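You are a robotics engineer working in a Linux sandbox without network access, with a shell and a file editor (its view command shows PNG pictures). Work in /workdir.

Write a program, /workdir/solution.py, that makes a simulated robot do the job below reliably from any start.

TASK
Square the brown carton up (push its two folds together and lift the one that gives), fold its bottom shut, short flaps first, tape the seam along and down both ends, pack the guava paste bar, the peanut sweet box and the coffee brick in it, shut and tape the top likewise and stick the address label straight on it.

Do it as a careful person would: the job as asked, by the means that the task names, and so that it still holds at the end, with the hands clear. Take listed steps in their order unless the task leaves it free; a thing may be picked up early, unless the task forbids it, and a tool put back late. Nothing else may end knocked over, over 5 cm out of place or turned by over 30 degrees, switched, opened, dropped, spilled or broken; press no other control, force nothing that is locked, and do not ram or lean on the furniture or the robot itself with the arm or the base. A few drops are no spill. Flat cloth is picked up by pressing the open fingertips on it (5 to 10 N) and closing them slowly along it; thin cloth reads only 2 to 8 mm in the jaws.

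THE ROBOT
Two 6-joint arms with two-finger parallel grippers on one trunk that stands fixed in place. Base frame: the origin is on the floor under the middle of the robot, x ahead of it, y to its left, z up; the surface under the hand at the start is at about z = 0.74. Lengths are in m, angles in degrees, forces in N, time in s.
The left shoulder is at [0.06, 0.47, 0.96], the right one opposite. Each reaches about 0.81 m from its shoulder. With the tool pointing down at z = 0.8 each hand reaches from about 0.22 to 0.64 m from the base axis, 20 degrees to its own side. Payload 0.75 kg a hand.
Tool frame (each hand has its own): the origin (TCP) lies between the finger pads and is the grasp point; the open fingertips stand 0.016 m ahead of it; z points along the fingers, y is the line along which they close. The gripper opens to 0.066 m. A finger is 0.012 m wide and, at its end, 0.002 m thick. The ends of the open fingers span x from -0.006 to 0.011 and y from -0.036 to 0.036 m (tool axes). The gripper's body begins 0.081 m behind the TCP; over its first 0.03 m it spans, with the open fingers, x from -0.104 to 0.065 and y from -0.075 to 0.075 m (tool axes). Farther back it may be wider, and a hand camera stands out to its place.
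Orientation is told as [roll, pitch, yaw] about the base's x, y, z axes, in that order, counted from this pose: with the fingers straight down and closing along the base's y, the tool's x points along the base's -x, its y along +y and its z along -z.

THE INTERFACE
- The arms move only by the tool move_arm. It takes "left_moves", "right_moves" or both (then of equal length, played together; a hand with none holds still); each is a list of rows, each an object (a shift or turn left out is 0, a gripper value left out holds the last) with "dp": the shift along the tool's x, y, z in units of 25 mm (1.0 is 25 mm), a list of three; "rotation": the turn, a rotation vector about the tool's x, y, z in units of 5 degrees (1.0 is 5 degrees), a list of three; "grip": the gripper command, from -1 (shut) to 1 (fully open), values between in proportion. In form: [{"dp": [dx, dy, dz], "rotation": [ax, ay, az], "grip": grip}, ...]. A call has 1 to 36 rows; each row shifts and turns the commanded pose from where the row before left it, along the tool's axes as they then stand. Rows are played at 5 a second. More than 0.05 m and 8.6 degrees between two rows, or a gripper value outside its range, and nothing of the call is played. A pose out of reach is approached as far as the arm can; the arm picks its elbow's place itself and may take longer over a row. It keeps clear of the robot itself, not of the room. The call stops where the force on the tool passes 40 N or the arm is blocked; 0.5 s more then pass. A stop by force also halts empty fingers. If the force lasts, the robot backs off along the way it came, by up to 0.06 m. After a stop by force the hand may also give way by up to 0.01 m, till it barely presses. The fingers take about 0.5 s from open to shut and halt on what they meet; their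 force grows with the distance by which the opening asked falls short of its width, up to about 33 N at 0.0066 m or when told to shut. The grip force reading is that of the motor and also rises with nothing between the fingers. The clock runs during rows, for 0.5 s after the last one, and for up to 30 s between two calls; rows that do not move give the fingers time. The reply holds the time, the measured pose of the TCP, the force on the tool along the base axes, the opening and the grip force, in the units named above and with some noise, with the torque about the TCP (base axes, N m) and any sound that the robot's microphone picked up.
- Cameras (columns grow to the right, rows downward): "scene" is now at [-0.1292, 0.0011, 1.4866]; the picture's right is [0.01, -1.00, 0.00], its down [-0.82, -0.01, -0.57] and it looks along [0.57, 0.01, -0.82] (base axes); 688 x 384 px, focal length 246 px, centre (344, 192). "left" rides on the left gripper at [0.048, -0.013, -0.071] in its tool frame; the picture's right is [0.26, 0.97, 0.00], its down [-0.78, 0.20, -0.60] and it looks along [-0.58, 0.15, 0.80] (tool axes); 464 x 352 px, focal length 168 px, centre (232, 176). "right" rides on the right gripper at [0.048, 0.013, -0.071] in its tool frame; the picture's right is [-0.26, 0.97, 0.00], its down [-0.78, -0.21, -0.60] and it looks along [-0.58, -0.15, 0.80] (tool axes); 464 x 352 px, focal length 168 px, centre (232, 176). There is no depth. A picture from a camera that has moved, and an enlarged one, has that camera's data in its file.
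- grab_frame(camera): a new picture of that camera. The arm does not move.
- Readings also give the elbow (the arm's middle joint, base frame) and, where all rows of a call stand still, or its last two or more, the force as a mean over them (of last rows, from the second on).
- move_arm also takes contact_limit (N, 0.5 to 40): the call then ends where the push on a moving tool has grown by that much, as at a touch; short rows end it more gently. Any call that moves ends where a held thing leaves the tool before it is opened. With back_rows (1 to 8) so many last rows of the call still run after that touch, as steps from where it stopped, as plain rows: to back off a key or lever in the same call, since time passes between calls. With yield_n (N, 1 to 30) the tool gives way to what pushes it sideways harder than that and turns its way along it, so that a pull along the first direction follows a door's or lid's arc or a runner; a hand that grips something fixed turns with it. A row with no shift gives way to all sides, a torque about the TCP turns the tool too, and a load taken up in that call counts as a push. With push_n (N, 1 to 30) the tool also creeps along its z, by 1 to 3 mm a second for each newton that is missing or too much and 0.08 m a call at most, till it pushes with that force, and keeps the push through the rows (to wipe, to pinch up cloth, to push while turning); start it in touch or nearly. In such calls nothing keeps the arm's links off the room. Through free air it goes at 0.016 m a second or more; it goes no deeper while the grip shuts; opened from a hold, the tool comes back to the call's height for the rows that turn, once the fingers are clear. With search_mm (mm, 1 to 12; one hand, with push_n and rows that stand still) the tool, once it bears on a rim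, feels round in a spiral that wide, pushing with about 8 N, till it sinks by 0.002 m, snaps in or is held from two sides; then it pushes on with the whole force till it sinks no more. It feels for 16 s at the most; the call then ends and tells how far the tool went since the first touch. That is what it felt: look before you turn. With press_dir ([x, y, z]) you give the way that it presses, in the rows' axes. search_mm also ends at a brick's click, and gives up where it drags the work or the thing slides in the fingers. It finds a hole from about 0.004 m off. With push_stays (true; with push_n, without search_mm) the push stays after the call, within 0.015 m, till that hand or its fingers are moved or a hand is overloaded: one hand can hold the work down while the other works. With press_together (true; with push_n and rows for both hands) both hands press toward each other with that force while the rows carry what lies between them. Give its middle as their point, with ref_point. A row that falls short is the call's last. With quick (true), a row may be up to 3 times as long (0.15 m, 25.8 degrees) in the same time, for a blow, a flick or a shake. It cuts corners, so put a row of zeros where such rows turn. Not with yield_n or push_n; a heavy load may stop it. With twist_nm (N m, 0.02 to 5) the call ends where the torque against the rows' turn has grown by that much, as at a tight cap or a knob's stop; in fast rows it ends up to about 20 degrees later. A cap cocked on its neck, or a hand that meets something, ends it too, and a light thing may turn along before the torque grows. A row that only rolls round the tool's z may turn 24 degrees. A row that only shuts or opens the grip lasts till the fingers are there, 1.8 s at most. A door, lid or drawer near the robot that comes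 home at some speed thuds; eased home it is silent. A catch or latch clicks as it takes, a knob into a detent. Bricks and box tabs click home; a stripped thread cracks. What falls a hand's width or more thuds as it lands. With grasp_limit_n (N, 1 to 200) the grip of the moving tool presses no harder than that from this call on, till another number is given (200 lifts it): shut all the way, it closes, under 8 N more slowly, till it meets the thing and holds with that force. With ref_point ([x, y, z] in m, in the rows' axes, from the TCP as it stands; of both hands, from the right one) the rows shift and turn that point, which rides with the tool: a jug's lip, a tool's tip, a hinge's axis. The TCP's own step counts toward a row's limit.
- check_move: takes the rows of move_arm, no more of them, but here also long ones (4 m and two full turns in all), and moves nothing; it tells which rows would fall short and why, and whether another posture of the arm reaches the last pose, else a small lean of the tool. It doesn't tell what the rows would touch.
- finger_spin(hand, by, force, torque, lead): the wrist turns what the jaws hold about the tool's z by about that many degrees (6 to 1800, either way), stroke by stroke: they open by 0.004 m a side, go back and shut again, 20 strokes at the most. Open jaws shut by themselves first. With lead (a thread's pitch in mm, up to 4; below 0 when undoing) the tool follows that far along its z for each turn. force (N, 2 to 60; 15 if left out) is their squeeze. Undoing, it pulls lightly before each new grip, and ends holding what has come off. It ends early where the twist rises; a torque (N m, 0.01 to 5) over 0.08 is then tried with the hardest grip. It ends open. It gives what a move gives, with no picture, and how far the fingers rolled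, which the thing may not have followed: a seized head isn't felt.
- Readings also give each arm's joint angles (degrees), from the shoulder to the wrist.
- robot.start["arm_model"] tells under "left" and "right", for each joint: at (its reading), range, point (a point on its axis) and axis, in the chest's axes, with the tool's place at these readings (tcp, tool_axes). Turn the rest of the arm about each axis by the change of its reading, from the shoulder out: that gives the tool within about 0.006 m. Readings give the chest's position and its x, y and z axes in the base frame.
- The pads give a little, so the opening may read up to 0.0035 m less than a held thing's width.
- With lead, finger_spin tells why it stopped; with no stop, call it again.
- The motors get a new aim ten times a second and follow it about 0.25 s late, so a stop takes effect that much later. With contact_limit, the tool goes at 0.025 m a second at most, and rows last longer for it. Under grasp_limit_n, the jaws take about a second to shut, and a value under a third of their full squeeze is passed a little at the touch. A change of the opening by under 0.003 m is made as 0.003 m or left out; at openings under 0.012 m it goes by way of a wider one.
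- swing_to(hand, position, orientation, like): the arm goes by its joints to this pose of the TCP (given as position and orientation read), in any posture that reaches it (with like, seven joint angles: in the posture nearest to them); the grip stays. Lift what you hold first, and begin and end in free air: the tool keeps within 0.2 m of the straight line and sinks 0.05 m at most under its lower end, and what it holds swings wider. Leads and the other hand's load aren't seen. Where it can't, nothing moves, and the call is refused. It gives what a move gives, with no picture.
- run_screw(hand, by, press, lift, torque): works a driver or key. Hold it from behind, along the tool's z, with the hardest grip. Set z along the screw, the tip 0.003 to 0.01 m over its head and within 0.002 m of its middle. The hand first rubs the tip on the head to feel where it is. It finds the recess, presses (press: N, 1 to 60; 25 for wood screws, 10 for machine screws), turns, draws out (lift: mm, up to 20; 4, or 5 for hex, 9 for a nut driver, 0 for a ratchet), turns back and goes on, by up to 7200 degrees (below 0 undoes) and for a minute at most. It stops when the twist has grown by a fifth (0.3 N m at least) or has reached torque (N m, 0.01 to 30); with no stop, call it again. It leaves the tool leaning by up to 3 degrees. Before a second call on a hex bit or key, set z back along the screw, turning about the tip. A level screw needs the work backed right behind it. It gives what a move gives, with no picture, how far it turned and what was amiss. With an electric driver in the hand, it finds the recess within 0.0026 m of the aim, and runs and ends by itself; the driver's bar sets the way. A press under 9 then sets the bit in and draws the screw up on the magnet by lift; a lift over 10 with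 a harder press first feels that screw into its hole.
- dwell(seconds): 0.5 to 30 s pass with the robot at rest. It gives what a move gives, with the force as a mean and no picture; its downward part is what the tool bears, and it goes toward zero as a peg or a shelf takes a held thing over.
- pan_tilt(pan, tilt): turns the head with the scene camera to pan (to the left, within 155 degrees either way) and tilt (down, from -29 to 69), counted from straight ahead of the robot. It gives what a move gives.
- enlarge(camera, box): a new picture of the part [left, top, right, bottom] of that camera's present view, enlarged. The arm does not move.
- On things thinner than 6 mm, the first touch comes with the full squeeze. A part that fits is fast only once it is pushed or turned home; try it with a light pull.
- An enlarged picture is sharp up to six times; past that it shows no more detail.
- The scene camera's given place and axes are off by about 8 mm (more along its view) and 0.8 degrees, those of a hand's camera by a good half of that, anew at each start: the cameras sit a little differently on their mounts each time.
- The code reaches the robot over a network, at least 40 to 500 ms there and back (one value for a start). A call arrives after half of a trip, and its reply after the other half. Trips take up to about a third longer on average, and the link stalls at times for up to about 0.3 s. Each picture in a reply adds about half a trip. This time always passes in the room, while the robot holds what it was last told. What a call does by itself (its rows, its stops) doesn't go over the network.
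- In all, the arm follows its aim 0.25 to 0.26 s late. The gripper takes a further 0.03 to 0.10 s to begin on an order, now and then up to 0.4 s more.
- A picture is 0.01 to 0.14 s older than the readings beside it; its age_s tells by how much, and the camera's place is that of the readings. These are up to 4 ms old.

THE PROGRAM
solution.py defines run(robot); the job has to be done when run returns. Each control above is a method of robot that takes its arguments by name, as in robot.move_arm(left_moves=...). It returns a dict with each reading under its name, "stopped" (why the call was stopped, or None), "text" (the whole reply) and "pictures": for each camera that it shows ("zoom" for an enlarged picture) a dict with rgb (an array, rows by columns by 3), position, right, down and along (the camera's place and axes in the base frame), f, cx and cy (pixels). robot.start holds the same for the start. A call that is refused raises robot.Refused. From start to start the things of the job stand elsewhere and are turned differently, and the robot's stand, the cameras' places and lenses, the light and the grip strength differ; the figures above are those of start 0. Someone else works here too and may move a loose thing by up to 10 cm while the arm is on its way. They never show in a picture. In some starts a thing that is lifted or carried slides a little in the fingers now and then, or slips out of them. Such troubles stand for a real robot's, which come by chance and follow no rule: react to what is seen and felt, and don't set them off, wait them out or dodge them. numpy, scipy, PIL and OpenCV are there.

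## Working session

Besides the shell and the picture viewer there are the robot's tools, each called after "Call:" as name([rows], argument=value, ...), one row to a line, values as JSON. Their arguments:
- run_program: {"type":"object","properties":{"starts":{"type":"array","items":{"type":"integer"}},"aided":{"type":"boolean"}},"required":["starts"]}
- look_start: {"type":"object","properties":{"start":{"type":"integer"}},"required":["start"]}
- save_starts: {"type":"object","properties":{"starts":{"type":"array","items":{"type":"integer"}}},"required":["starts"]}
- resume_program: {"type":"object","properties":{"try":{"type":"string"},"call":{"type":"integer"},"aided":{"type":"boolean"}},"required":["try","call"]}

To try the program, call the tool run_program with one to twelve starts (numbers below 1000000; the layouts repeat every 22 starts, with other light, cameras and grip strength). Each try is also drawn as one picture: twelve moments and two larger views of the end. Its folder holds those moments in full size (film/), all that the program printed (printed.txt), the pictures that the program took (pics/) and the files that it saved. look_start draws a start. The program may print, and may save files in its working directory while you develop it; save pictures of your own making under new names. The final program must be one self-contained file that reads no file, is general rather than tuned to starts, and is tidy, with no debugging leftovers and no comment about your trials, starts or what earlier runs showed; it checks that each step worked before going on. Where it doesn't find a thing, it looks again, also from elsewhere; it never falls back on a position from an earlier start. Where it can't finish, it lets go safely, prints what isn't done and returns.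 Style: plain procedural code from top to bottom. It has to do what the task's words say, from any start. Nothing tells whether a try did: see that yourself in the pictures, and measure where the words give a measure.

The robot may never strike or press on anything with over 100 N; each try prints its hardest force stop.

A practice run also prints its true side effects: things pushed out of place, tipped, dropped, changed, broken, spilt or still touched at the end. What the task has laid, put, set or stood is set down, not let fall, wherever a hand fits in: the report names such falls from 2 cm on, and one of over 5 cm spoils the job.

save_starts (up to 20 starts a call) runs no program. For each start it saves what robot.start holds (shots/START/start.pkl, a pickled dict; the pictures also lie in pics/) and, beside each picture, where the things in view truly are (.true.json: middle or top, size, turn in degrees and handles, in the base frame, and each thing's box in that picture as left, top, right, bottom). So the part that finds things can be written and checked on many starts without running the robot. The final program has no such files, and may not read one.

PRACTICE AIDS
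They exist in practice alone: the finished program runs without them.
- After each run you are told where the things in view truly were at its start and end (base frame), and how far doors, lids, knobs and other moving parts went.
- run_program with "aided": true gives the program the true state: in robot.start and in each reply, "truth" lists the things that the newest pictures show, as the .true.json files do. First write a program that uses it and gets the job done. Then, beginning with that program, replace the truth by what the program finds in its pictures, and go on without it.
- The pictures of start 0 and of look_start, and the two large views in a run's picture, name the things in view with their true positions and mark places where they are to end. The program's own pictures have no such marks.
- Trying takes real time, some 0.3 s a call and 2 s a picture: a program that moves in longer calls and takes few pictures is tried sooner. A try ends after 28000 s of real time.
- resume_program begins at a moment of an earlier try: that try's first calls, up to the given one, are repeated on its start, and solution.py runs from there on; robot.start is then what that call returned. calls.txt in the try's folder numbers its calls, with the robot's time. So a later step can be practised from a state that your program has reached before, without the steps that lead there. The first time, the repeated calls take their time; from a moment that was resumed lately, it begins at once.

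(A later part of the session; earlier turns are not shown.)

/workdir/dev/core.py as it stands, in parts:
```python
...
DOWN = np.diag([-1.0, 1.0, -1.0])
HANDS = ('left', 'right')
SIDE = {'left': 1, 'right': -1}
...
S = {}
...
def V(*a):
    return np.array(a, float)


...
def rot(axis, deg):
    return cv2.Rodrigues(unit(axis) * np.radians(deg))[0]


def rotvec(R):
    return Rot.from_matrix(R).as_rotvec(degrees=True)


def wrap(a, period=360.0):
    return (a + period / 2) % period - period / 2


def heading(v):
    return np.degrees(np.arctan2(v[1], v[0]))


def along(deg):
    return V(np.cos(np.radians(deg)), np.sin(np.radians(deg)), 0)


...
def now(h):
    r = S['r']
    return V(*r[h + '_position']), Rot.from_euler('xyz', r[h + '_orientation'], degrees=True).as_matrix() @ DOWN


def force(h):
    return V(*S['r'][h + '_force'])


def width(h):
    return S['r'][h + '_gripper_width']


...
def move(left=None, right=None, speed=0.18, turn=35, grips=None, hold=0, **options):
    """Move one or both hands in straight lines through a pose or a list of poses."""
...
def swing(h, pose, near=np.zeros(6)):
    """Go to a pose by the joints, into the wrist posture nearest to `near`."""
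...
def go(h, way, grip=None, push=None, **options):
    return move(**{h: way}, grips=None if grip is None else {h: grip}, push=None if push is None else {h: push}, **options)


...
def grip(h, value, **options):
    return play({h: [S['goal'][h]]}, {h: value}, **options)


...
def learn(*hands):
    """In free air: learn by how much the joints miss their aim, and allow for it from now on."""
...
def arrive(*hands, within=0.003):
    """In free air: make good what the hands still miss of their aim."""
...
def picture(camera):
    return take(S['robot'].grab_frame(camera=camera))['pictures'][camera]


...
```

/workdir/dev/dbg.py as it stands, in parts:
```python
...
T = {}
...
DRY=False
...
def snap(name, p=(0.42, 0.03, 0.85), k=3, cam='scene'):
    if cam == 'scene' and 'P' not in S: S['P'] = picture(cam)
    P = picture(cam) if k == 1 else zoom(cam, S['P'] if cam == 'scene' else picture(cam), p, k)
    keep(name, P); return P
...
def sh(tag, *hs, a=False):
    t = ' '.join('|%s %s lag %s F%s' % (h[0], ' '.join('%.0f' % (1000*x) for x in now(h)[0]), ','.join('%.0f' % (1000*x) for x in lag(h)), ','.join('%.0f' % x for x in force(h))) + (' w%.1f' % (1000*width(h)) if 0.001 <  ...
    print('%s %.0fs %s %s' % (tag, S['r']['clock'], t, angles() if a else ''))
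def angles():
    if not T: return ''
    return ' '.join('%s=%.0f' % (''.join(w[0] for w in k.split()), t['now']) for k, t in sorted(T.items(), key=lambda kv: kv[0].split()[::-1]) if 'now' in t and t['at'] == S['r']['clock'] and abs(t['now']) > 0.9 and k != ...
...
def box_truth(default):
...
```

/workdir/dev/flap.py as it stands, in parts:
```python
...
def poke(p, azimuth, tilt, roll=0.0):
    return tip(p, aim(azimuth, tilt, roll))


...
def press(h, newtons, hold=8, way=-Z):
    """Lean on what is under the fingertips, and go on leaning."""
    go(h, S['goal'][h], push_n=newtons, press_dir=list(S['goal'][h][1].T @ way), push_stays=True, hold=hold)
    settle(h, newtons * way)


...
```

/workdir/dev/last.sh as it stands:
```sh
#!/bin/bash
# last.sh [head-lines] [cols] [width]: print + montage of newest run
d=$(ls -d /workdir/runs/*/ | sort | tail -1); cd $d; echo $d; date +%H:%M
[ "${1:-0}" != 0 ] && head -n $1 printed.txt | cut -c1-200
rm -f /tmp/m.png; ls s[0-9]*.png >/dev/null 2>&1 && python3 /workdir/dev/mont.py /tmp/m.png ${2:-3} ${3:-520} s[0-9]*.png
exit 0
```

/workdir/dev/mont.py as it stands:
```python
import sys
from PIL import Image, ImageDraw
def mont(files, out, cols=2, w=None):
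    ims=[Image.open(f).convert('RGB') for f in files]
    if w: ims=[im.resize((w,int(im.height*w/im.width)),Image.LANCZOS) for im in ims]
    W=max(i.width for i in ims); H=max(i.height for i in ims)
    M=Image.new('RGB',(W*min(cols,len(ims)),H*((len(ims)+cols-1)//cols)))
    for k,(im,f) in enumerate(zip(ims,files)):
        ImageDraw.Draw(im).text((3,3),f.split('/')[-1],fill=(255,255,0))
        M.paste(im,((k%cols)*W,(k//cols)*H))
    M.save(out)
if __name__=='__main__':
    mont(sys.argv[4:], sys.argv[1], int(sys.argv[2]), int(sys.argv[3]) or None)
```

View /tmp/m.png

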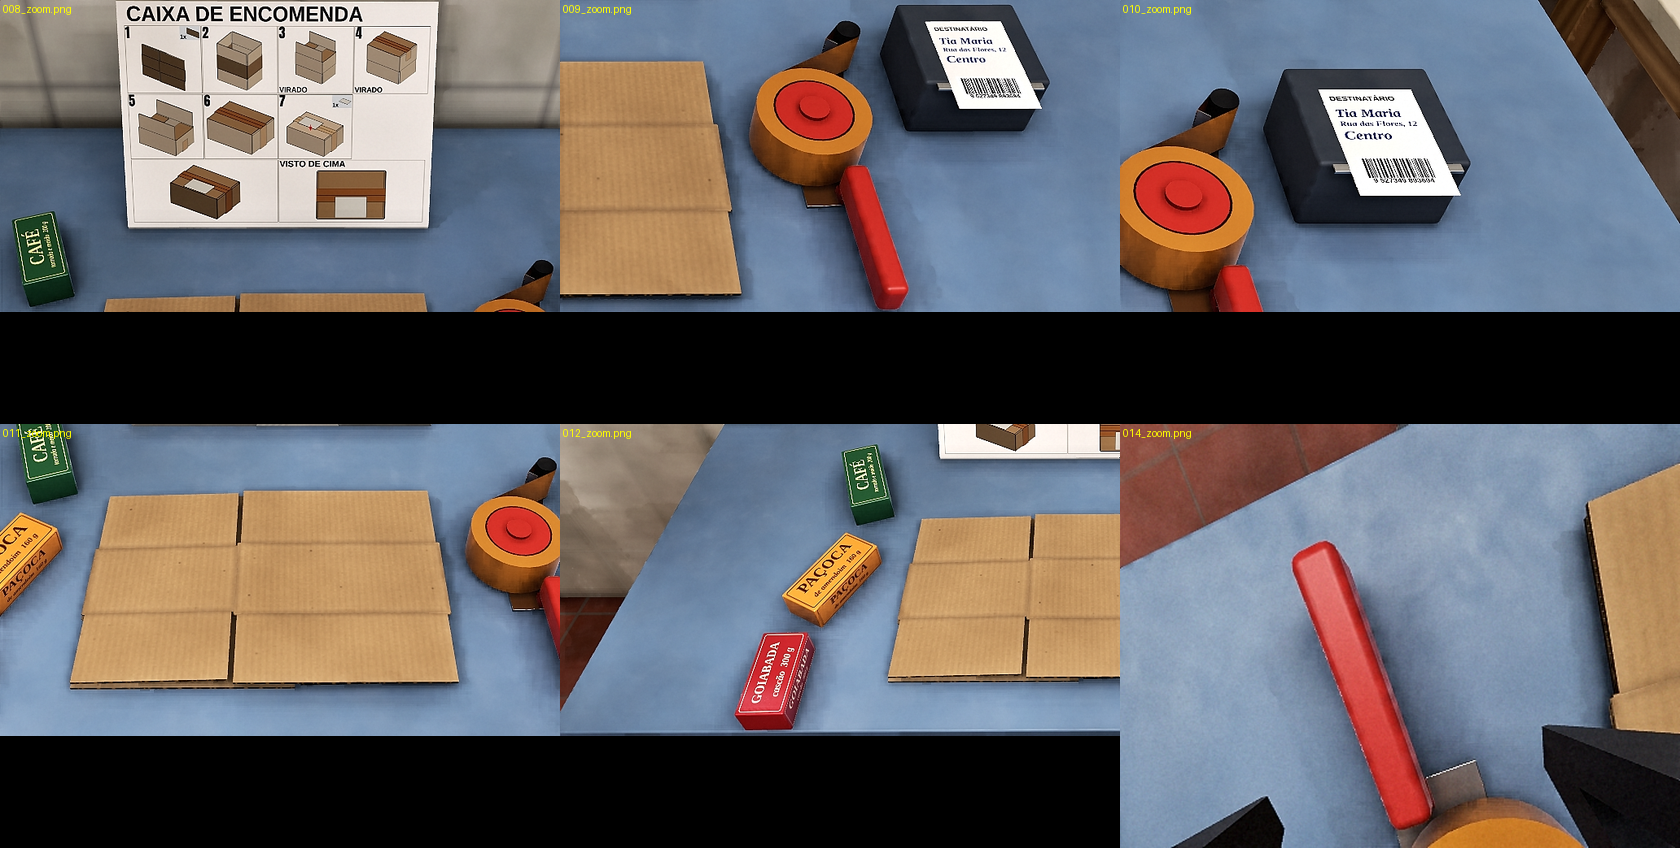

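```bash
cd /workdir; cut -c1-260 runs/014_start5/printed.txt; cut -c1-260 runs/016_start5/printed.txt | head -12; python3 -c "
import json
j=json.load(open('runs/014_start5/s06_work.json')); print(j['truth']['red tape gun']); print(j['truth'].keys()); print(j['truth']['address label'])
j=json.load(open('runs/014_start5/s01_a.json')); print(j['truth']['red tape gun'])"
```

```text
[  25.6794   15.9506  118.7506  -20.7336   29.5337 -132.6312]
down 12s |r 446 -325 762 lag 1,2,1 F0,0,3 w50.2 
shut 13s |r 445 -323 762 lag 1,1,1 F-3,-2,5 w22.4 
up 14s |r 443 -324 809 lag 3,1,4 F2,1,-11 w21.8 
  gun [0.495, -0.318, 0.807] -7.0 14 [[0.403, -0.324, 0.828]] {} []
up 17s |r 443 -323 906 lag 4,-0,7 F2,1,-9 w21.8 
  gun [0.494, -0.312, 0.891] -5.0 30 [[0.411, -0.323, 0.937]] {} []
up 18s |r 443 -322 956 lag 4,-1,7 F2,2,-9 w21.8 
  gun [0.493, -0.309, 0.941] -4.0 30 [[0.411, -0.321, 0.987]] {} []
  gun [0.494, -0.309, 0.943] -4.0 30 [[0.411, -0.321, 0.989]] {} []
work 28s |r 447 -21 1046 lag 4,-1,11 F-6,-9,-6 w21.8 
[ 53.8852  18.8309  79.5693 -22.9573  37.6652   2.9405]
  gun [0.469, -0.054, 1.003] -28.0 92 [[0.43, -0.031, 1.087]] {} []
dz 36s |r 461 -62 958 lag -1,0,-5 F-1,0,-0 w21.8 
dz 37s |r 463 -60 958 lag -3,-2,-15 F1,1,6 w21.8 
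dz 38s |r 463 -53 956 lag -3,-8,-28 F1,3,13 w21.8 
d 41s |r 405 -13 955 lag -11,-3,-27 F-1,-5,8 w21.8 
  gun [0.431, -0.052, 0.915] -36.0 89 [[0.387, -0.021, 0.993]] {} []
lift 43s |r 370 2 988 lag -0,-0,-1 F1,3,-10 w21.8 
dz 47s |r 474 -135 945 lag -4,4,-5 F1,-0,-1 w21.8 
dz 48s |r 474 -135 936 lag -4,4,-6 F1,-0,1 w21.8 
dz 49s |r 476 -132 930 lag -7,1,-15 F1,-1,8 w21.8 
d 52s |r 411 -86 931 lag -7,1,-16 F6,3,1 w21.8 
  gun [0.412, -0.103, 0.884] 142.0 90 [[0.423, -0.11, 0.978]] {} []
lift 54s |r 382 -71 975 lag -3,3,-0 F2,2,-10 w21.8 
{'name': 'red tape gun', 'centre': [0.469, -0.054, 1.003], 'size': [0.307, 0.125, 0.058], 'yaw': -28.0, 'tilt': 92, 'foot_top_z': [0.837, 1.169], 'handles': [[0.43, -0.031, 1.087]], 'at': 27.7}
dict_keys(['brown carton', 'guava paste bar', 'inside', 'peanut sweet box', 'coffee brick', 'address label', 'left wall', 'left top flap', 'left bottom flap', 'back bottom flap', 'front top flap', 'back wall', 'front bottom flap', 'back top flap', 'red tape gun', 'label feeder', 'leaflet'])
{'name': 'address label', 'centre': [0.41, -0.486, 0.815], 'size': [0.076, 0.114, 0.0], 'yaw': -89.0, 'tilt': 0, 'foot_top_z': [0.814, 0.816], 'at': 27.7}
{'name': 'red tape gun', 'centre': [0.495, -0.309, 0.769], 'size': [0.307, 0.125, 0.058], 'yaw': -5.0, 'tilt': 0, 'foot_top_z': [0.74, 0.798], 'handles': [[0.4, -0.318, 0.769]], 'at': 3.6}
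```

View /workdir/runs/014_start5/s07_held.png

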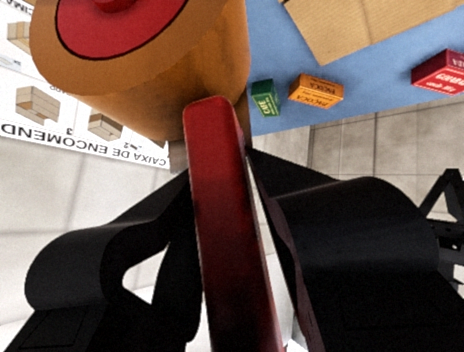

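```bash
cd /workdir/dev; cat >> dbg.py <<'E'
def gun_truth():
    if DRY: return (V(0.495,-0.309,0.769),rot(Z,-5))
    picture('scene'); t=T['red tape gun']; c=V(*t['centre'])
    if t['tilt']<2: return c, rot(Z,t['yaw'])
    from scipy.optimize import least_squares
    G0=now('right')[1]@S['gun'][1]
    def res(v):
        G=Rot.from_rotvec(v).as_matrix()@G0
        return np.r_[(G@V(-0.0954,-0.0173,0)-(V(*t['handles'][0])-c))/0.001,(np.degrees(np.arccos(G[2,2]))-t['tilt'])/0.5,wrap(heading(G[:,0])-t['yaw'])*np.hypot(*G[:2,0])/0.5]
    return c, Rot.from_rotvec(least_squares(res,np.zeros(3)).x).as_matrix()@G0
def gun_fix():
    if DRY: return
    c,G=gun_truth(); p,R=now('right'); old=S['gun']
    S['gun']=(R.T@(c+G@ROLLER-p),R.T@G); print('  gunfix',(1000*(S['gun'][0]-old[0])).round(),rotvec(old[1].T@S['gun'][1]).round())
def gs(tag,m,yaw):
    if DRY: return
    c,G=gun_truth(); r=c+G@ROLLER-m; t=along(yaw+90); p,R=now('right')
    print('%s %.0fs roller t%.0f n%.0f z%.0f psi%.0f axis%s slip%s F%s w%.1f %s %s'%(tag,S['r']['clock'],1000*r@t,1000*r@along(yaw),1000*r[2],np.degrees(np.arctan2(-G[:,0]@t,-G[2,0])),np.degrees(V(G[:,2]@t,G[2,2])).round(),rotvec(S['gun'][1].T@R.T@G).round(),V(force('right')@t,force('right')@along(yaw),force('right')[2]).round(),1000*width('right'),angles(),S['r'].get('sound','')), [k for k in T if 'tape' in k][1:] or '')
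E
cat > tape.py <<'E'

# ---------------------------------------------------------------- taping

ROLLER, HANDLE = V(0.1415, -0.0505, 0), V(-0.047, -0.018, -0.006)


def gun_hold(slant):
    """The tool's axes in the gun's, with the fingers at that slant to the handle."""
    return rot(Y, -slant) @ DOWN @ rot(Z, 180)


def gun_pose(roller, yaw, lean):
    """The hand's pose that stands the gun on its roller there, with the handle leaning ahead along the seam."""
    x = rot(along(yaw), -lean) @ -Z
    R = np.stack([x, np.cross(-along(yaw), x), -along(yaw)], 1) @ S['gun'][1].T
    return roller - R @ S['gun'][0], R


def take_gun(centre, G):
    p, R = centre + G @ HANDLE, G @ gun_hold(30)
    swing('right', (p + 0.14 * Z, R), V(0, 0, 0, 0, 0, -130))
    go('right', (p + 0.04 * Z, R), grip=0.5)
    learn('right')
    go('right', (p, R), speed=0.06)
    grip('right', -1, grasp_limit_n=200); sh('shut','right')
    S['gun'] = gun_hold(47).T @ (ROLLER - HANDLE), gun_hold(47).T
    go('right', [(p + 0.04 * Z, G @ gun_hold(40)), (p + 0.1 * Z, G @ gun_hold(47))], speed=0.08, push=5 * Z)


def hold_seam(m, yaw, rim):
    def fingers(z):
        return poke(m + 0.06 * along(yaw + 90) + (rim + z) * Z, yaw - 100, 72)
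    swing('left', fingers(0.14))
    go('left', fingers(0.075), grip=0.4)
    learn('left')
    go('left', fingers(0.006), speed=0.05, push=-16 * Z); sh('seam','left',a=True)
    press('left', 20); sh('held','left',a=True)
E
cat > e19.py <<'E'
def main(robot):
    m,yaw=box_truth((V(0.389,0.011,0.74),63)); rim=0.187; t=along(yaw+90)
    move(**{h:(S['goal'][h][0]+V(0,SIDE[h]*0.12,0.06),S['goal'][h][1]) for h in HANDS})
    take_gun(*gun_truth())
    def at(e,z,lean): return gun_pose(m+e*t+(rim+0.002+z)*Z,yaw,lean)
    go('right',at(-0.2,0.0,15),speed=0.12,turn=25); learn('right'); gun_fix()
    hold_seam(m,yaw,rim); snap('held',m+rim*Z,3)
    m,yaw=box_truth((m,yaw)); t=along(yaw+90); print(m,yaw)
    go('right',at(-0.155,-0.055,15),speed=0.05); arrive('right'); gun_fix(); gs('ready',m,yaw)
E
cat core.py dbg.py flap.py tape.py e19.py > ../solution.py; python3 dry.py 1
```

```text
main 513 l m=32 q=[ 2 -1 91  0 91  2] q5min=83 dq4=0 | r m=12 q=[ 61  28  42   0 111  61] q5min=109 dq4=0
swing right [  29.    5.  122.  -31.   32. -123.] 43
take_gun 495 r m=39 q=[ 29  19 126 -62  18 -90] q5min=18 dq4=14
take_gun 497 r m=39 q=[ 29  23 126 -72  17 -79] q5min=16 dq4=6
take_gun 498 r m=39 q=[ 29  26 126 -83  16 -67] q5min=16 dq4=0
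take_gun 500 r m=31 q=[ 34  11 134 -99  27 -52] q5min=18 dq4=7
main 516 r m=20 q=[ 37  32  44   9  61 -33] q5min=26 dq4=11
swing left [-70.  -1. 116. -84. -31.  71.] 49
hold_seam 507 l m=43 q=[-70   6 122 -65 -35  49] q5min=33 dq4=9
hold_seam 509 l m=40 q=[-70  16 125 -51 -42  31] q5min=36 dq4=2
press 409 l m=40 q=[-70  16 125 -51 -42  31] q5min=42 dq4=0
[0.389 0.011 0.74 ] 63
main 519 r m=23 q=[ 37  30  47   8  58 -33] q5min=45 dq4=0
```

```bash
cd /workdir/dev; python3 - <<'E'
s=open('tape.py').read()
s=s.replace("G @ gun_hold(30)","G @ gun_hold(20)")
s=s.replace("go('right', [(p + 0.04 * Z, G @ gun_hold(40)), (p + 0.1 * Z, G @ gun_hold(47))], speed=0.08, push=5 * Z)","go('right', (p + 0.17 * Z, R), speed=0.08, push=5 * Z)")
open('tape.py','w').write(s)
E
cat core.py dbg.py flap.py tape.py e19.py > ../solution.py; python3 dry.py
```

```text
swing right [  26.    8.  114.  -15.   42. -139.] 33
swing left [-70.  -1. 116. -84. -31.  71.] 49
[0.389 0.011 0.74 ] 63
```

Call:
resume_program(try="056_start5", call=104, aided=true)

```text
start 5: the program ran to its end; ended at 258 s after 3 calls; force stops 0; side effects: none; picture: runs/057_start5/film.png
truly, at the start (base frame, m): brown carton middle [0.386, 0.149, 0.742], turned -90.0 degrees; guava paste bar middle [0.328, 0.419, 0.759], turned 126.0 degrees; brown carton inside top [0.342, 0.149, 0.828], turned -90.0 degrees; peanut sweet box middle [0.555, 0.333, 0.759], turned -58.0 degrees; coffee brick middle [0.679, 0.294, 0.761], turned -110.0 degrees; address label middle [0.41, -0.486, 0.815], turned -89.0 degrees; brown carton left wall middle [0.386, 0.184, 0.749], turned to 2.0 degrees (shut 90.0, open 0.0); brown carton left top flap middle [0.476, 0.185, 0.749], turned to 0.0 degrees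 (shut 90.0, open 0.0); brown carton left bottom flap middle [0.296, 0.184, 0.749], turned to 0.0 degrees (shut 90.0, open 0.0); brown carton back bottom flap middle [0.293, -0.021, 0.752], turned to 0.0 degrees (shut 90.0, open 0.0); brown carton front top flap middle [0.48, 0.149, 0.742], turned to 0.0 degrees (shut 90.0, open 0.0); brown carton back wall middle [0.387, -0.021, 0.752], turned to 178.0 degrees (shut 90.0, open 0.0); brown carton front bottom flap middle [0.293, 0.148, 0.742], turned to 0.0 degrees (shut 90.0, open 0.0); brown carton back top flap middle [0.481, -0.02, 0.752], turned to 0.0 degrees (shut 90.0, open 0.0)
truly, at the end (base frame, m): brown carton middle [0.349, -0.066, 0.876], turned -27.0 degrees; guava paste bar middle [0.328, 0.419, 0.759], turned 126.0 degrees; peanut sweet box middle [0.555, 0.333, 0.759], turned -58.0 degrees; coffee brick middle [0.679, 0.294, 0.761], turned -110.0 degrees; address label middle [0.41, -0.486, 0.815], turned -89.0 degrees; brown carton front bottom flap middle [0.365, -0.036, 0.954], turned to 52.0 degrees (shut 90.0, open 0.0); brown carton back bottom flap middle [0.413, 0.059, 0.954], turned to 50.7 degrees (shut 90.0, open 0.0); brown carton right bottom flap middle [0.459, -0.024, 0.925], turned to 87.5 degrees (shut 90.0, open 0.0); brown carton back wall middle [0.429, 0.089, 0.876], turned to 90.3 degrees (shut 90.0, open 0.0); brown carton left bottom flap middle [0.319, 0.047, 0.925], turned to 87.6 degrees (shut 90.0, open 0.0); brown carton right wall middle [0.497, -0.044, 0.876], turned to 89.7 degrees (shut 90.0, open 0.0); brown carton left wall middle [0.28, 0.067, 0.876], turned to 89.7 degrees (shut 90.0, open 0.0); brown carton front top flap middle [0.349, -0.065, 0.783], turned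 to 0.9 degrees (shut 90.0, open 0.0); brown carton back top flap middle [0.428, 0.088, 0.783], turned to 1.1 degrees (shut 90.0, open 0.0); brown carton right top flap middle [0.497, -0.044, 0.787], turned to -0.1 degrees (shut 90.0, open 0.0); brown carton left top flap middle [0.28, 0.067, 0.787], turned to -0.0 degrees (shut 90.0, open 0.0)
truly, parts that move: brown carton left wall turns from 90 (shut) to 0 (open) degrees: 2 at the start, 2 to 89.9 on the way, 89.7 at the end; brown carton left top flap turns from 90 (shut) to 0 (open) degrees: 0 at the start, 0 to 0 on the way, -0 at the end; brown carton left bottom flap turns from 90 (shut) to 0 (open) degrees: 0 at the start, 0 to 89.7 on the way, 87.6 at the end; brown carton back bottom flap turns from 90 (shut) to 0 (open) degrees: 0 at the start, -0.9 to 88.1 on the way, 50.7 at the end; brown carton front top flap turns from 90 (shut) to 0 (open) degrees: 0 at the start, -2.5 to 1.6 on the way, 0.9 at the end; brown carton back wall turns from 90 (shut) to 0 (open) degrees: 178 at the start, 90.1 to 178 on the way, 90.3 at the end; brown carton front bottom flap turns from 90 (shut) to 0 (open) degrees: 0 at the start, -0.8 to 89.8 on the way, 52 at the end; brown carton back top flap turns from 90 (shut) to 0 (open) degrees: 0 at the start, 0 to 4.5 on the way, 1.1 at the end
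ABORT KeyError('red tape gun') [('main', 514), ('gun_truth', 380)]
```

```bash
cd /workdir/dev; sed -i "s/take_gun(\*gun_truth())/take_gun(V(0.495,-0.309,0.769),rot(Z,-5))/" e19.py
python3 - <<'E'
s=open('dbg.py').read()
s=s.replace("picture('scene'); t=T['red tape gun']; c=V(*t['centre'])","""for cam in ('scene','right','left'):
        picture(cam); t=T.get('red tape gun')
        if t and t['at']==S['r']['clock']: break
    else: print('  gun unseen')
    c=V(*t['centre'])""")
open('dbg.py','w').write(s)
E
cat core.py dbg.py flap.py tape.py e19.py > ../solution.py
```

```text
(no output)
```

Call:
resume_program(try="056_start5", call=104, aided=true)

```text
start 5: the program ran to its end; ended at 285 s after 20 calls; force stops 0; side effects: yd carton back bottom is still touched; yd gun is still touched; yd carton front bottom is still touched; picture: runs/058_start5/film.png
truly, at the start (base frame, m): brown carton middle [0.386, 0.149, 0.742], turned -90.0 degrees; guava paste bar middle [0.328, 0.419, 0.759], turned 126.0 degrees; brown carton inside top [0.342, 0.149, 0.828], turned -90.0 degrees; peanut sweet box middle [0.555, 0.333, 0.759], turned -58.0 degrees; coffee brick middle [0.679, 0.294, 0.761], turned -110.0 degrees; address label middle [0.41, -0.486, 0.815], turned -89.0 degrees; brown carton left wall middle [0.386, 0.184, 0.749], turned to 2.0 degrees (shut 90.0, open 0.0); brown carton left top flap middle [0.476, 0.185, 0.749], turned to 0.0 degrees (shut 90.0, open 0.0); brown carton left bottom flap middle [0.296, 0.184, 0.749], turned to 0.0 degrees (shut 90.0, open 0.0); brown carton back bottom flap middle [0.293, -0.021, 0.752], turned to 0.0 degrees (shut 90.0, open 0.0); brown carton front top flap middle [0.48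, 0.149, 0.742], turned to 0.0 degrees (shut 90.0, open 0.0); brown carton back wall middle [0.387, -0.021, 0.752], turned to 178.0 degrees (shut 90.0, open 0.0); brown carton front bottom flap middle [0.293, 0.148, 0.742], turned to 0.0 degrees (shut 90.0, open 0.0); brown carton back top flap middle [0.481, -0.02, 0.752], turned to 0.0 degrees (shut 90.0, open 0.0)
truly, at the end (base frame, m): brown carton middle [0.347, -0.076, 0.876], turned -27.0 degrees; guava paste bar middle [0.328, 0.419, 0.759], turned 126.0 degrees; brown carton inside top [0.386, 0.002, 0.921], turned -27.0 degrees; peanut sweet box middle [0.555, 0.333, 0.759], turned -58.0 degrees; coffee brick middle [0.679, 0.294, 0.761], turned -110.0 degrees; address label middle [0.41, -0.486, 0.815], turned -89.0 degrees; brown carton left bottom flap middle [0.316, 0.037, 0.924], turned to 89.3 degrees (shut 90.0, open 0.0); brown carton back bottom flap middle [0.407, 0.042, 0.939], turned to 74.0 degrees (shut 90.0, open 0.0); red tape gun middle [0.537, -0.078, 1.023], turned -31.0 degrees; brown carton left wall middle [0.277, 0.057, 0.876], turned to 89.7 degrees (shut 90.0, open 0.0); brown carton front bottom flap middle [0.366, -0.038, 0.933], turned to 81.6 degrees (shut 90.0, open 0.0); brown carton back wall middle [0.426, 0.079, 0.876], turned to 90.3 degrees (shut 90.0, open 0.0); brown carton right bottom flap middle [0.457, -0.033, 0.924], turned to 89.2 degrees (shut 90.0, open 0.0); brown carton left top flap middle [0.278, 0.057, 0.786], turned to -0.0 degrees (shut 90.0, open 0.0); brown carton back top flap middle [0.426, 0.08, 0.783], turned to -0.8 degrees (shut 90.0, open 0.0); brown carton front top flap middle [0.349, -0.073, 0.783], turned to 4.2 degrees (shut 90.0, open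 0.0)
truly, parts that move: brown carton left wall turns from 90 (shut) to 0 (open) degrees: 2 at the start, 2 to 89.7 on the way, 89.7 at the end; brown carton left top flap turns from 90 (shut) to 0 (open) degrees: 0 at the start, 0 to 0 on the way, -0 at the end; brown carton left bottom flap turns from 90 (shut) to 0 (open) degrees: 0 at the start, 0 to 89.3 on the way, 89.3 at the end; brown carton back bottom flap turns from 90 (shut) to 0 (open) degrees: 0 at the start, 0 to 74 on the way, 74 at the end; brown carton front top flap turns from 90 (shut) to 0 (open) degrees: 0 at the start, 0 to 5 on the way, 4.2 at the end; brown carton back wall turns from 90 (shut) to 0 (open) degrees: 178 at the start, 90.3 to 178 on the way, 90.3 at the end; brown carton front bottom flap turns from 90 (shut) to 0 (open) degrees: 0 at the start, 0 to 81.6 on the way, 81.6 at the end; brown carton back top flap turns from 90 (shut) to 0 (open) degrees: 0 at the start, -1.6 to 1.1 on the way, -0.8 at the end
shut 264s |r 446 -322 763 lag 1,-1,-0 F-2,-1,4 w22.1 
  gunfix [ 10.   4. -12.] [-0. -2. -2.]
seam 278s |l 324 47 959 lag -1,0,-21 F-4,4,26 w46.2 bbf=72 fbf=79 lbf=89 rbf=89 btf=-2 ftf=5 lw=90 in[385, 1, 921] -27.0
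held 281s |l 324 47 957 lag 0,0,0 F-4,5,25 w46.5 bbf=73 fbf=81 lbf=89 rbf=89 btf=-1 ftf=5 lw=90 in[386, 1, 921] -27.0
[0.3864 0.0013 0.74  ] 63.0
  gunfix [ 3. -2. -2.] [-0. -1. -0.]
ready 285s roller t-158 n-5 z133 psi15 axis[1. 1.] slip[ 0. -0. -0.] F[-6. 13. -3.] w21.8 bbf=74 fbf=82 lbf=89 rbf=89 ftf=4 lw=90 in[386, 2, 921] -27.0
```

View /workdir/runs/058_start5/s01_held.png

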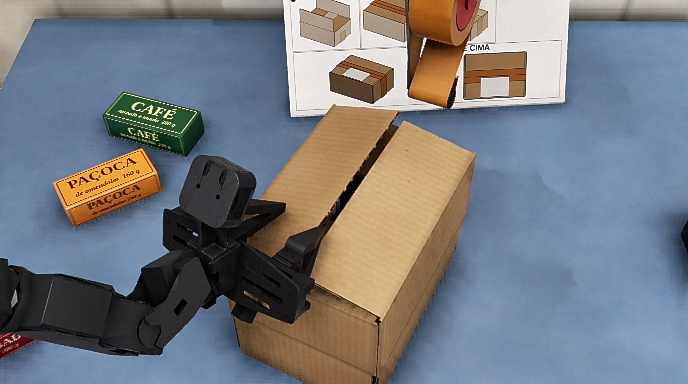

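```bash
cd /workdir/dev; tail -1 ../runs/058_start5/calls.txt; python3 - <<'E'
s=open('tape.py').read()
s=s.replace("yaw - 100, 72)","yaw - 90, 48)").replace("m + 0.06 * along","m + 0.07 * along").replace("swing('left', fingers(0.14))","swing('left', fingers(0.14), V(0, 0, 0, -90, 0, 90))")
open('tape.py','w').write(s)
E
cat > e20.py <<'E'
def main(robot):
    m,yaw=box_truth((V(0.389,0.011,0.74),63)); rim=0.187; t=along(yaw+90)
    move(**{h:(S['goal'][h][0]+V(0,SIDE[h]*0.12,0.06),S['goal'][h][1]) for h in HANDS})
    take_gun(V(0.495,-0.309,0.769),rot(Z,-5))
    def at(e,z,lean): return gun_pose(m+e*t+(rim+0.002+z)*Z,yaw,lean)
    go('right',at(-0.2,0.0,15),speed=0.12,turn=25); learn('right'); gun_fix()
    hold_seam(m,yaw,rim)
    m,yaw=box_truth((m,yaw)); t=along(yaw+90); print(m,yaw)
    go('right',at(-0.155,-0.055,15),speed=0.05); arrive('right'); gun_fix(); gs('ready',m,yaw)
    go('right',at(-0.133,-0.055,15),speed=0.02,push=3*t,hold=3); gs('wall',m,yaw)
    go('right',at(-0.133,-0.03,15),speed=0.03); gs('up',m,yaw)
    go('right',at(-0.133,0,15),speed=0.03); gs('up',m,yaw); snap('edge',m-0.1*t+rim*Z,6)
    go('right',[at(-0.13,0.007,15),at(-0.12,0.01,15)],speed=0.02,push=-0*Z); gs('over',m,yaw)
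    go('right',at(-0.08,0.01,15),speed=0.03); gs('top',m,yaw); snap('top',m-0.1*t+rim*Z,6)
    go('right',at(-0.02,0.01,15),speed=0.03); gs('top',m,yaw); snap('top',m-0.06*t+rim*Z,6); snap('left',k=1,cam='left')
E
cat core.py dbg.py flap.py tape.py e20.py > ../solution.py; python3 dry.py
```

```text
124 284.8 s grab_frame
swing right [  26.    8.  114.  -15.   42. -139.] 33
swing left [ -71.    4.   95. -139.  -51.  118.] 33
[0.389 0.011 0.74 ] 63
```

Call:
resume_program(try="056_start5", call=104, aided=true)

```text
start 5: the program ran to its end; ended at 298 s after 35 calls; force stops 0; side effects: yd carton back bottom is still touched; yd gun is still touched; picture: runs/059_start5/film.png
truly, at the start (base frame, m): brown carton middle [0.386, 0.149, 0.742], turned -90.0 degrees; guava paste bar middle [0.328, 0.419, 0.759], turned 126.0 degrees; brown carton inside top [0.342, 0.149, 0.828], turned -90.0 degrees; peanut sweet box middle [0.555, 0.333, 0.759], turned -58.0 degrees; coffee brick middle [0.679, 0.294, 0.761], turned -110.0 degrees; address label middle [0.41, -0.486, 0.815], turned -89.0 degrees; brown carton left wall middle [0.386, 0.184, 0.749], turned to 2.0 degrees (shut 90.0, open 0.0); brown carton left top flap middle [0.476, 0.185, 0.749], turned to 0.0 degrees (shut 90.0, open 0.0); brown carton left bottom flap middle [0.296, 0.184, 0.749], turned to 0.0 degrees (shut 90.0, open 0.0); brown carton back bottom flap middle [0.293, -0.021, 0.752], turned to 0.0 degrees (shut 90.0, open 0.0); brown carton front top flap middle [0.48, 0.149, 0.742], turned to 0.0 degrees (shut 90.0, open 0.0); brown carton back wall middle [0.387, -0.021, 0.752], turned to 178.0 degrees (shut 90.0, open 0.0); brown carton front bottom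 flap middle [0.293, 0.148, 0.742], turned to 0.0 degrees (shut 90.0, open 0.0); brown carton back top flap middle [0.481, -0.02, 0.752], turned to 0.0 degrees (shut 90.0, open 0.0)
truly, at the end (base frame, m): brown carton middle [0.349, -0.067, 0.876], turned -27.0 degrees; guava paste bar middle [0.328, 0.419, 0.759], turned 126.0 degrees; brown carton inside top [0.388, 0.01, 0.921], turned -27.0 degrees; peanut sweet box middle [0.555, 0.333, 0.759], turned -58.0 degrees; coffee brick middle [0.679, 0.294, 0.761], turned -110.0 degrees; address label middle [0.41, -0.486, 0.815], turned -89.0 degrees; brown carton left bottom flap middle [0.318, 0.046, 0.923], turned to 90.0 degrees (shut 90.0, open 0.0); brown carton left wall middle [0.28, 0.066, 0.876], turned to 89.8 degrees (shut 90.0, open 0.0); red tape gun middle [0.416, -0.004, 1.09], turned -29.0 degrees; brown carton back bottom flap middle [0.408, 0.049, 0.927], turned to 90.3 degrees (shut 90.0, open 0.0); brown carton front bottom flap middle [0.368, -0.028, 0.927], turned to 90.2 degrees (shut 90.0, open 0.0); brown carton back wall middle [0.428, 0.088, 0.876], turned to 90.2 degrees (shut 90.0, open 0.0); brown carton right bottom flap middle [0.458, -0.025, 0.923], turned to 90.0 degrees (shut 90.0, open 0.0); brown carton left top flap middle [0.28, 0.066, 0.787], turned to -0.0 degrees (shut 90.0, open 0.0); brown carton front top flap middle [0.349, -0.066, 0.783], turned to 1.6 degrees (shut 90.0, open 0.0); brown carton right wall middle [0.497, -0.045, 0.876], turned to 89.8 degrees (shut 90.0, open 0.0)
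truly, parts that move: brown carton left wall turns from 90 (shut) to 0 (open) degrees: 2 at the start, 2 to 89.8 on the way, 89.8 at the end; brown carton left top flap turns from 90 (shut) to 0 (open) degrees: 0 at the start, 0 to 0 on the way, -0 at the end; brown carton left bottom flap turns from 90 (shut) to 0 (open) degrees: 0 at the start, 0 to 90 on the way, 90 at the end; brown carton back bottom flap turns from 90 (shut) to 0 (open) degrees: 0 at the start, 0 to 90.3 on the way, 90.3 at the end; brown carton front top flap turns from 90 (shut) to 0 (open) degrees: 0 at the start, 0 to 1.6 on the way, 1.6 at the end; brown carton back wall turns from 90 (shut) to 0 (open) degrees: 178 at the start, 90.2 to 178 on the way, 90.2 at the end; brown carton front bottom flap turns from 90 (shut) to 0 (open) degrees: 0 at the start, 0 to 90.2 on the way, 90.2 at the end; brown carton back top flap turns from 90 (shut) to 0 (open) degrees: 0 at the start, 0 to 1.1 on the way, 0.4 at the end
shut 264s |r 445 -323 762 lag 2,1,1 F-2,-1,3 w22.1 
  gunfix [0. 2. 3.] [-0.  4. -1.]
seam 279s |l 314 48 950 lag 2,0,-7 F1,-2,14 w45.9 bbf=90 fbf=89 lbf=90 rbf=90 ftf=1 lw=90 br[349, -66, 876] -27.0
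held 281s |l 315 46 950 lag 0,0,0 F-0,-2,23 w45.9 bbf=90 fbf=89 lbf=90 rbf=90 ftf=1 lw=90 br[349, -66, 876] -27.0
[0.3884 0.0113 0.74  ] 63.0
  gunfix [ 4. -0. -1.] [-0. -1.  0.]
ready 284s roller t-156 n-4 z132 psi15 axis[0. 1.] slip[ 0. -0. -0.] F[-6. 15. -3.] w21.8 bbf=90 fbf=89 lbf=90 rbf=90 ftf=1 lw=90 in[388, 11, 921] -27.0  
wall 287s roller t-138 n-6 z131 psi15 axis[-0.  1.] slip[ 0. -0. -1.] F[-5.  5. -6.] w21.8 bbf=90 fbf=89 lbf=90 rbf=90 ftf=2 lw=90 in[388, 10, 921] -27.0  
up 289s roller t-136 n-3 z157 psi16 axis[0. 0.] slip[ 1.  0. -1.] F[  0. -11. -10.] w21.8 bbf=90 fbf=89 lbf=90 rbf=90 ftf=2 lw=90 in[388, 10, 921] -27.0  
up 290s roller t-130 n-1 z194 psi16 axis[-2. -0.] slip[ 0.  0. -0.] F[  2. -12.  -8.] w21.8 bbf=90 fbf=89 lbf=90 rbf=90 ftf=2 lw=90 in[388, 10, 921] -27.0  
over 292s roller t-119 n-3 z201 psi14 axis[0. 0.] slip[-0.  0. -1.] F[-4. 14.  3.] w21.8 bbf=90 fbf=89 lbf=90 rbf=90 ftf=2 lw=90 rw=90 in[388, 10, 921] -27.0  
top 295s roller t-79 n-1 z201 psi15 axis[ 1. -0.] slip[ 1. -0. -1.] F[-4. 15.  3.] w21.8 bbf=90 fbf=90 lbf=90 rbf=90 ftf=2 lw=90 rw=90 in[388, 10, 921] -27.0  
top 297s roller t-20 n-4 z200 psi15 axis[-1.  1.] slip[-2. -1. -0.] F[-1. 15.  3.] w21.8 bbf=90 fbf=90 lbf=90 rbf=90 ftf=2 lw=90 rw=90 in[388, 10, 921] -27.0
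```

```bash
cd /workdir/dev; ./last.sh 0 2 640
```

```text
/workdir/runs/059_start5/
04:32
```

View /tmp/m.png

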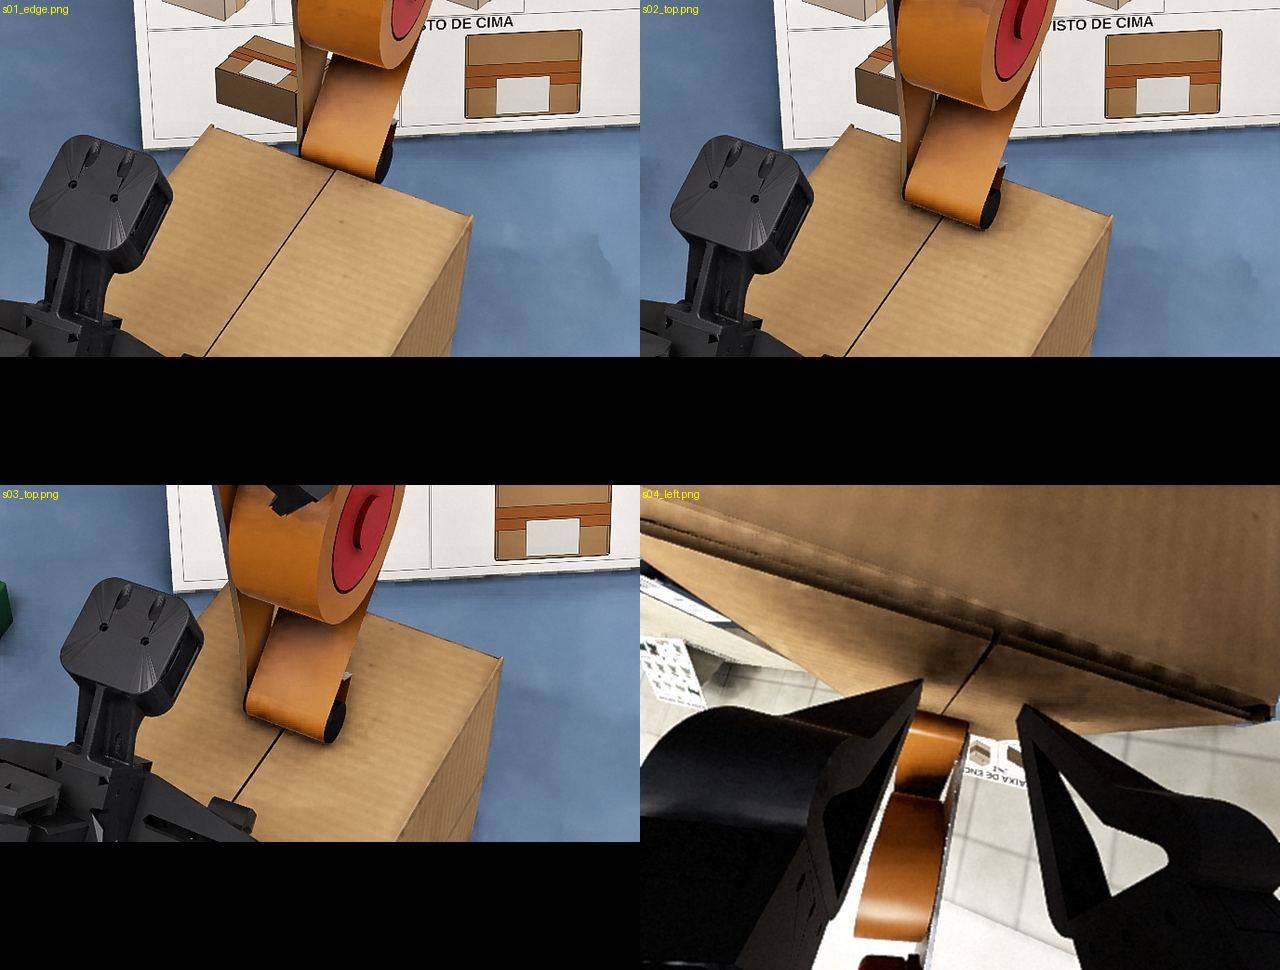

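```bash
cd /workdir/dev; tail -1 ../runs/059_start5/calls.txt
cat > e21.py <<'E'
def main(robot):
    m,yaw=box_truth((V(0.389,0.011,0.74),63)); rim=0.187; t=along(yaw+90)
    S['gun'] = gun_hold(47).T @ (ROLLER - HANDLE), gun_hold(47).T; gun_fix()
    def at(e,z,lean): return gun_pose(m+e*t+(rim+0.002+z)*Z,yaw,lean)
    go('right',at(-0.02,0.05,15),speed=0.05,push=5*Z); snap('lifted',m-0.06*t+rim*Z,5)
    go('right',[at(-0.18,0.05,15),at(-0.16,-0.05,15)],speed=0.08); arrive('right'); gun_fix()
    go('right',at(-0.125,-0.05,15),speed=0.02,push=5*Z+6*t,hold=5); gs('wall',m,yaw)
    go('right',at(-0.125,-0.025,15),speed=0.02); gs('up',m,yaw)
    go('right',at(-0.125,0,15),speed=0.02); gs('up',m,yaw)
    go('right',[at(-0.122,0.004,15),at(-0.115,0.004,15)],speed=0.02,push=-6*Z); gs('over',m,yaw)
    go('right',at(-0.07,0.004,15),speed=0.02); gs('top',m,yaw); print(S['r']['text'][:600])
    go('right',at(-0.02,0.004,15),speed=0.02); gs('top',m,yaw); snap('top',m-0.06*t+rim*Z,5)
    go('right',at(-0.01,0.06,15),speed=0.03,push=5*Z); gs('lift',m,yaw); snap('lift',m-0.06*t+rim*Z,5); snap('left',m+rim*Z,2,cam='left')
E
cat core.py dbg.py flap.py tape.py e21.py > ../solution.py
```

```text
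139 297.7 s grab_frame
```

Call:
resume_program(try="059_start5", call=139, aided=true)

```text
start 5: the program ran to its end; ended at 326 s after 28 calls; force stops 0; side effects: yd carton back bottom is still touched; yd gun is still touched; picture: runs/060_start5/film.png
truly, at the start (base frame, m): brown carton middle [0.386, 0.149, 0.742], turned -90.0 degrees; guava paste bar middle [0.328, 0.419, 0.759], turned 126.0 degrees; brown carton inside top [0.342, 0.149, 0.828], turned -90.0 degrees; peanut sweet box middle [0.555, 0.333, 0.759], turned -58.0 degrees; coffee brick middle [0.679, 0.294, 0.761], turned -110.0 degrees; address label middle [0.41, -0.486, 0.815], turned -89.0 degrees; brown carton left wall middle [0.386, 0.184, 0.749], turned to 2.0 degrees (shut 90.0, open 0.0); brown carton left top flap middle [0.476, 0.185, 0.749], turned to 0.0 degrees (shut 90.0, open 0.0); brown carton left bottom flap middle [0.296, 0.184, 0.749], turned to 0.0 degrees (shut 90.0, open 0.0); brown carton back bottom flap middle [0.293, -0.021, 0.752], turned to 0.0 degrees (shut 90.0, open 0.0); brown carton front top flap middle [0.48, 0.149, 0.742], turned to 0.0 degrees (shut 90.0, open 0.0); brown carton back wall middle [0.387, -0.021, 0.752], turned to 178.0 degrees (shut 90.0, open 0.0); brown carton front bottom flap middle [0.293, 0.148, 0.742], turned to 0.0 degrees (shut 90.0, open 0.0); brown carton back top flap middle [0.481, -0.02, 0.752], turned to 0.0 degrees (shut 90.0, open 0.0)
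truly, at the end (base frame, m): brown carton middle [0.287, -0.062, 0.876], turned -44.0 degrees; guava paste bar middle [0.328, 0.419, 0.759], turned 126.0 degrees; brown carton inside top [0.348, 0.0, 0.921], turned -44.0 degrees; peanut sweet box middle [0.555, 0.333, 0.759], turned -58.0 degrees; coffee brick middle [0.679, 0.294, 0.761], turned -110.0 degrees; address label middle [0.41, -0.486, 0.815], turned -89.0 degrees; brown carton left bottom flap middle [0.292, 0.055, 0.923], turned to 90.1 degrees (shut 90.0, open 0.0); brown carton back bottom flap middle [0.378, 0.031, 0.927], turned to 90.3 degrees (shut 90.0, open 0.0); red tape gun middle [0.404, 0.0, 1.127], turned -64.0 degrees; brown carton front bottom flap middle [0.317, -0.031, 0.927], turned to 89.9 degrees (shut 90.0, open 0.0); brown carton left wall middle [0.261, 0.085, 0.876], turned to 89.9 degrees (shut 90.0, open 0.0); brown carton back wall middle [0.409, 0.062, 0.876], turned to 90.1 degrees (shut 90.0, open 0.0); brown carton left top flap middle [0.261, 0.085, 0.786], turned to -0.0 degrees (shut 90.0, open 0.0); brown carton front top flap middle [0.289, -0.061, 0.783], turned to 2.3 degrees (shut 90.0, open 0.0)
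truly, parts that move: brown carton left wall turns from 90 (shut) to 0 (open) degrees: 2 at the start, 2 to 89.9 on the way, 89.9 at the end; brown carton left top flap turns from 90 (shut) to 0 (open) degrees: 0 at the start, 0 to 0 on the way, -0 at the end; brown carton left bottom flap turns from 90 (shut) to 0 (open) degrees: 0 at the start, 0 to 90.1 on the way, 90.1 at the end; brown carton back bottom flap turns from 90 (shut) to 0 (open) degrees: 0 at the start, 0 to 90.3 on the way, 90.3 at the end; brown carton front top flap turns from 90 (shut) to 0 (open) degrees: 0 at the start, 0 to 2.4 on the way, 2.3 at the end; brown carton back wall turns from 90 (shut) to 0 (open) degrees: 178 at the start, 90.1 to 178 on the way, 90.1 at the end; brown carton front bottom flap turns from 90 (shut) to 0 (open) degrees: 0 at the start, 0 to 90.2 on the way, 89.9 at the end; brown carton back top flap turns from 90 (shut) to 0 (open) degrees: 0 at the start, 0 to 1.1 on the way, 0.4 at the end
  gunfix [6. 5. 1.] [-2.  2. -2.]
  !reach right [ 0.5108 -0.0343  1.1748] [ 44.  39.  18.  -1.  79. -23.]
  gunfix [-4. -2.  2.] [ 4.  1. -0.]
wall 310s roller t-140 n-4 z127 psi18 axis[-2.  2.] slip[-1.  0.  1.] F[-7. -1. -8.] w21.8 bbf=90 fbf=90 lbf=90 rbf=90 ftf=2 lw=90 rw=90 in[387, 10, 921] -27.0  
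up 312s roller t-134 n0 z153 psi17 axis[-4.  2.] slip[-2.  0.  1.] F[ -2. -12. -10.] w21.8 bbf=90 fbf=90 lbf=90 rbf=90 ftf=2 lw=90 rw=90 in[386, 11, 922] -27.0  
up 314s roller t-137 n3 z178 psi19 axis[-4.  2.] slip[-1.  0.  2.] F[ -1. -14. -11.] w22.1 bbf=90 fbf=90 lbf=90 rbf=90 ftf=2 lw=90 rw=90 in[388, 10, 921] -27.0  
over 316s roller t-138 n-10 z169 psi19 axis[-3.  4.] slip[-2.  0.  3.] F[-8. 16.  2.] w22.1 bbf=90 fbf=90 lbf=90 rbf=90 ftf=2 lw=90 rw=90 in[388, 10, 921] -27.0  
top 319s roller t-136 n-16 z170 psi24 axis[-2.  5.] slip[-2.  0.  6.] F[-11.  19.   1.] w23.1 bbf=90 fbf=90 lbf=90 rbf=90 ftf=2 lw=90 rw=90 in[387, 10, 921] -27.0  
clock: 319.1
left_position: [0.3151, 0.0456, 0.9497]
left_orientation: [-1.0, -49.1, -27.0]
left_force: [-0.2, 0.0, 22.6]
left_still pressing with: 20
left_moment: [0.26, -0.2, 0.02]
left_gripper_width: 0.0459
left_grip_force: 0.0
left_joint angles: [70.9, 11.9, 0.0, 110.5, 116.5, -34.8, -89.4]
left_elbow: [0.0989, 0.3569, 1.241]
right_position: [0.4704, -0.0155, 1.0984]
right_orientation: [-24.4, -32.4, 80.1]
right_force: [18.1, 11.7, 1.1]
right_moment: [-0.43, -0.74, 0.14]
right_gripper_width: 0.0231
right_grip_force: 33.1
right_joint angles: [50.1, 27.4, 0.0, 52.4, -7.5, 61.2, -21.6]
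right_
top 322s roller t-129 n-23 z181 psi29 axis[-2.  6.] slip[-3. -0.  7.] F[-16.  17.   3.] w23.4 bbf=90 fbf=90 lbf=90 rbf=90 ftf=2 lw=90 rw=90 in[377, 11, 926] -28.0  
lift 325s roller t-9 n-36 z241 psi16 axis[-3. 13.] slip[ -6. -11.   1.] F[  0. -15. -12.] w21.5 bbf=90 fbf=90 lbf=90 rbf=90 ftf=2 lw=90 rw=90 in[348, 0, 921] -44.0
```

```bash
cd /workdir/dev; ./last.sh 0 2 600
```

```text
/workdir/runs/060_start5/
04:35
```

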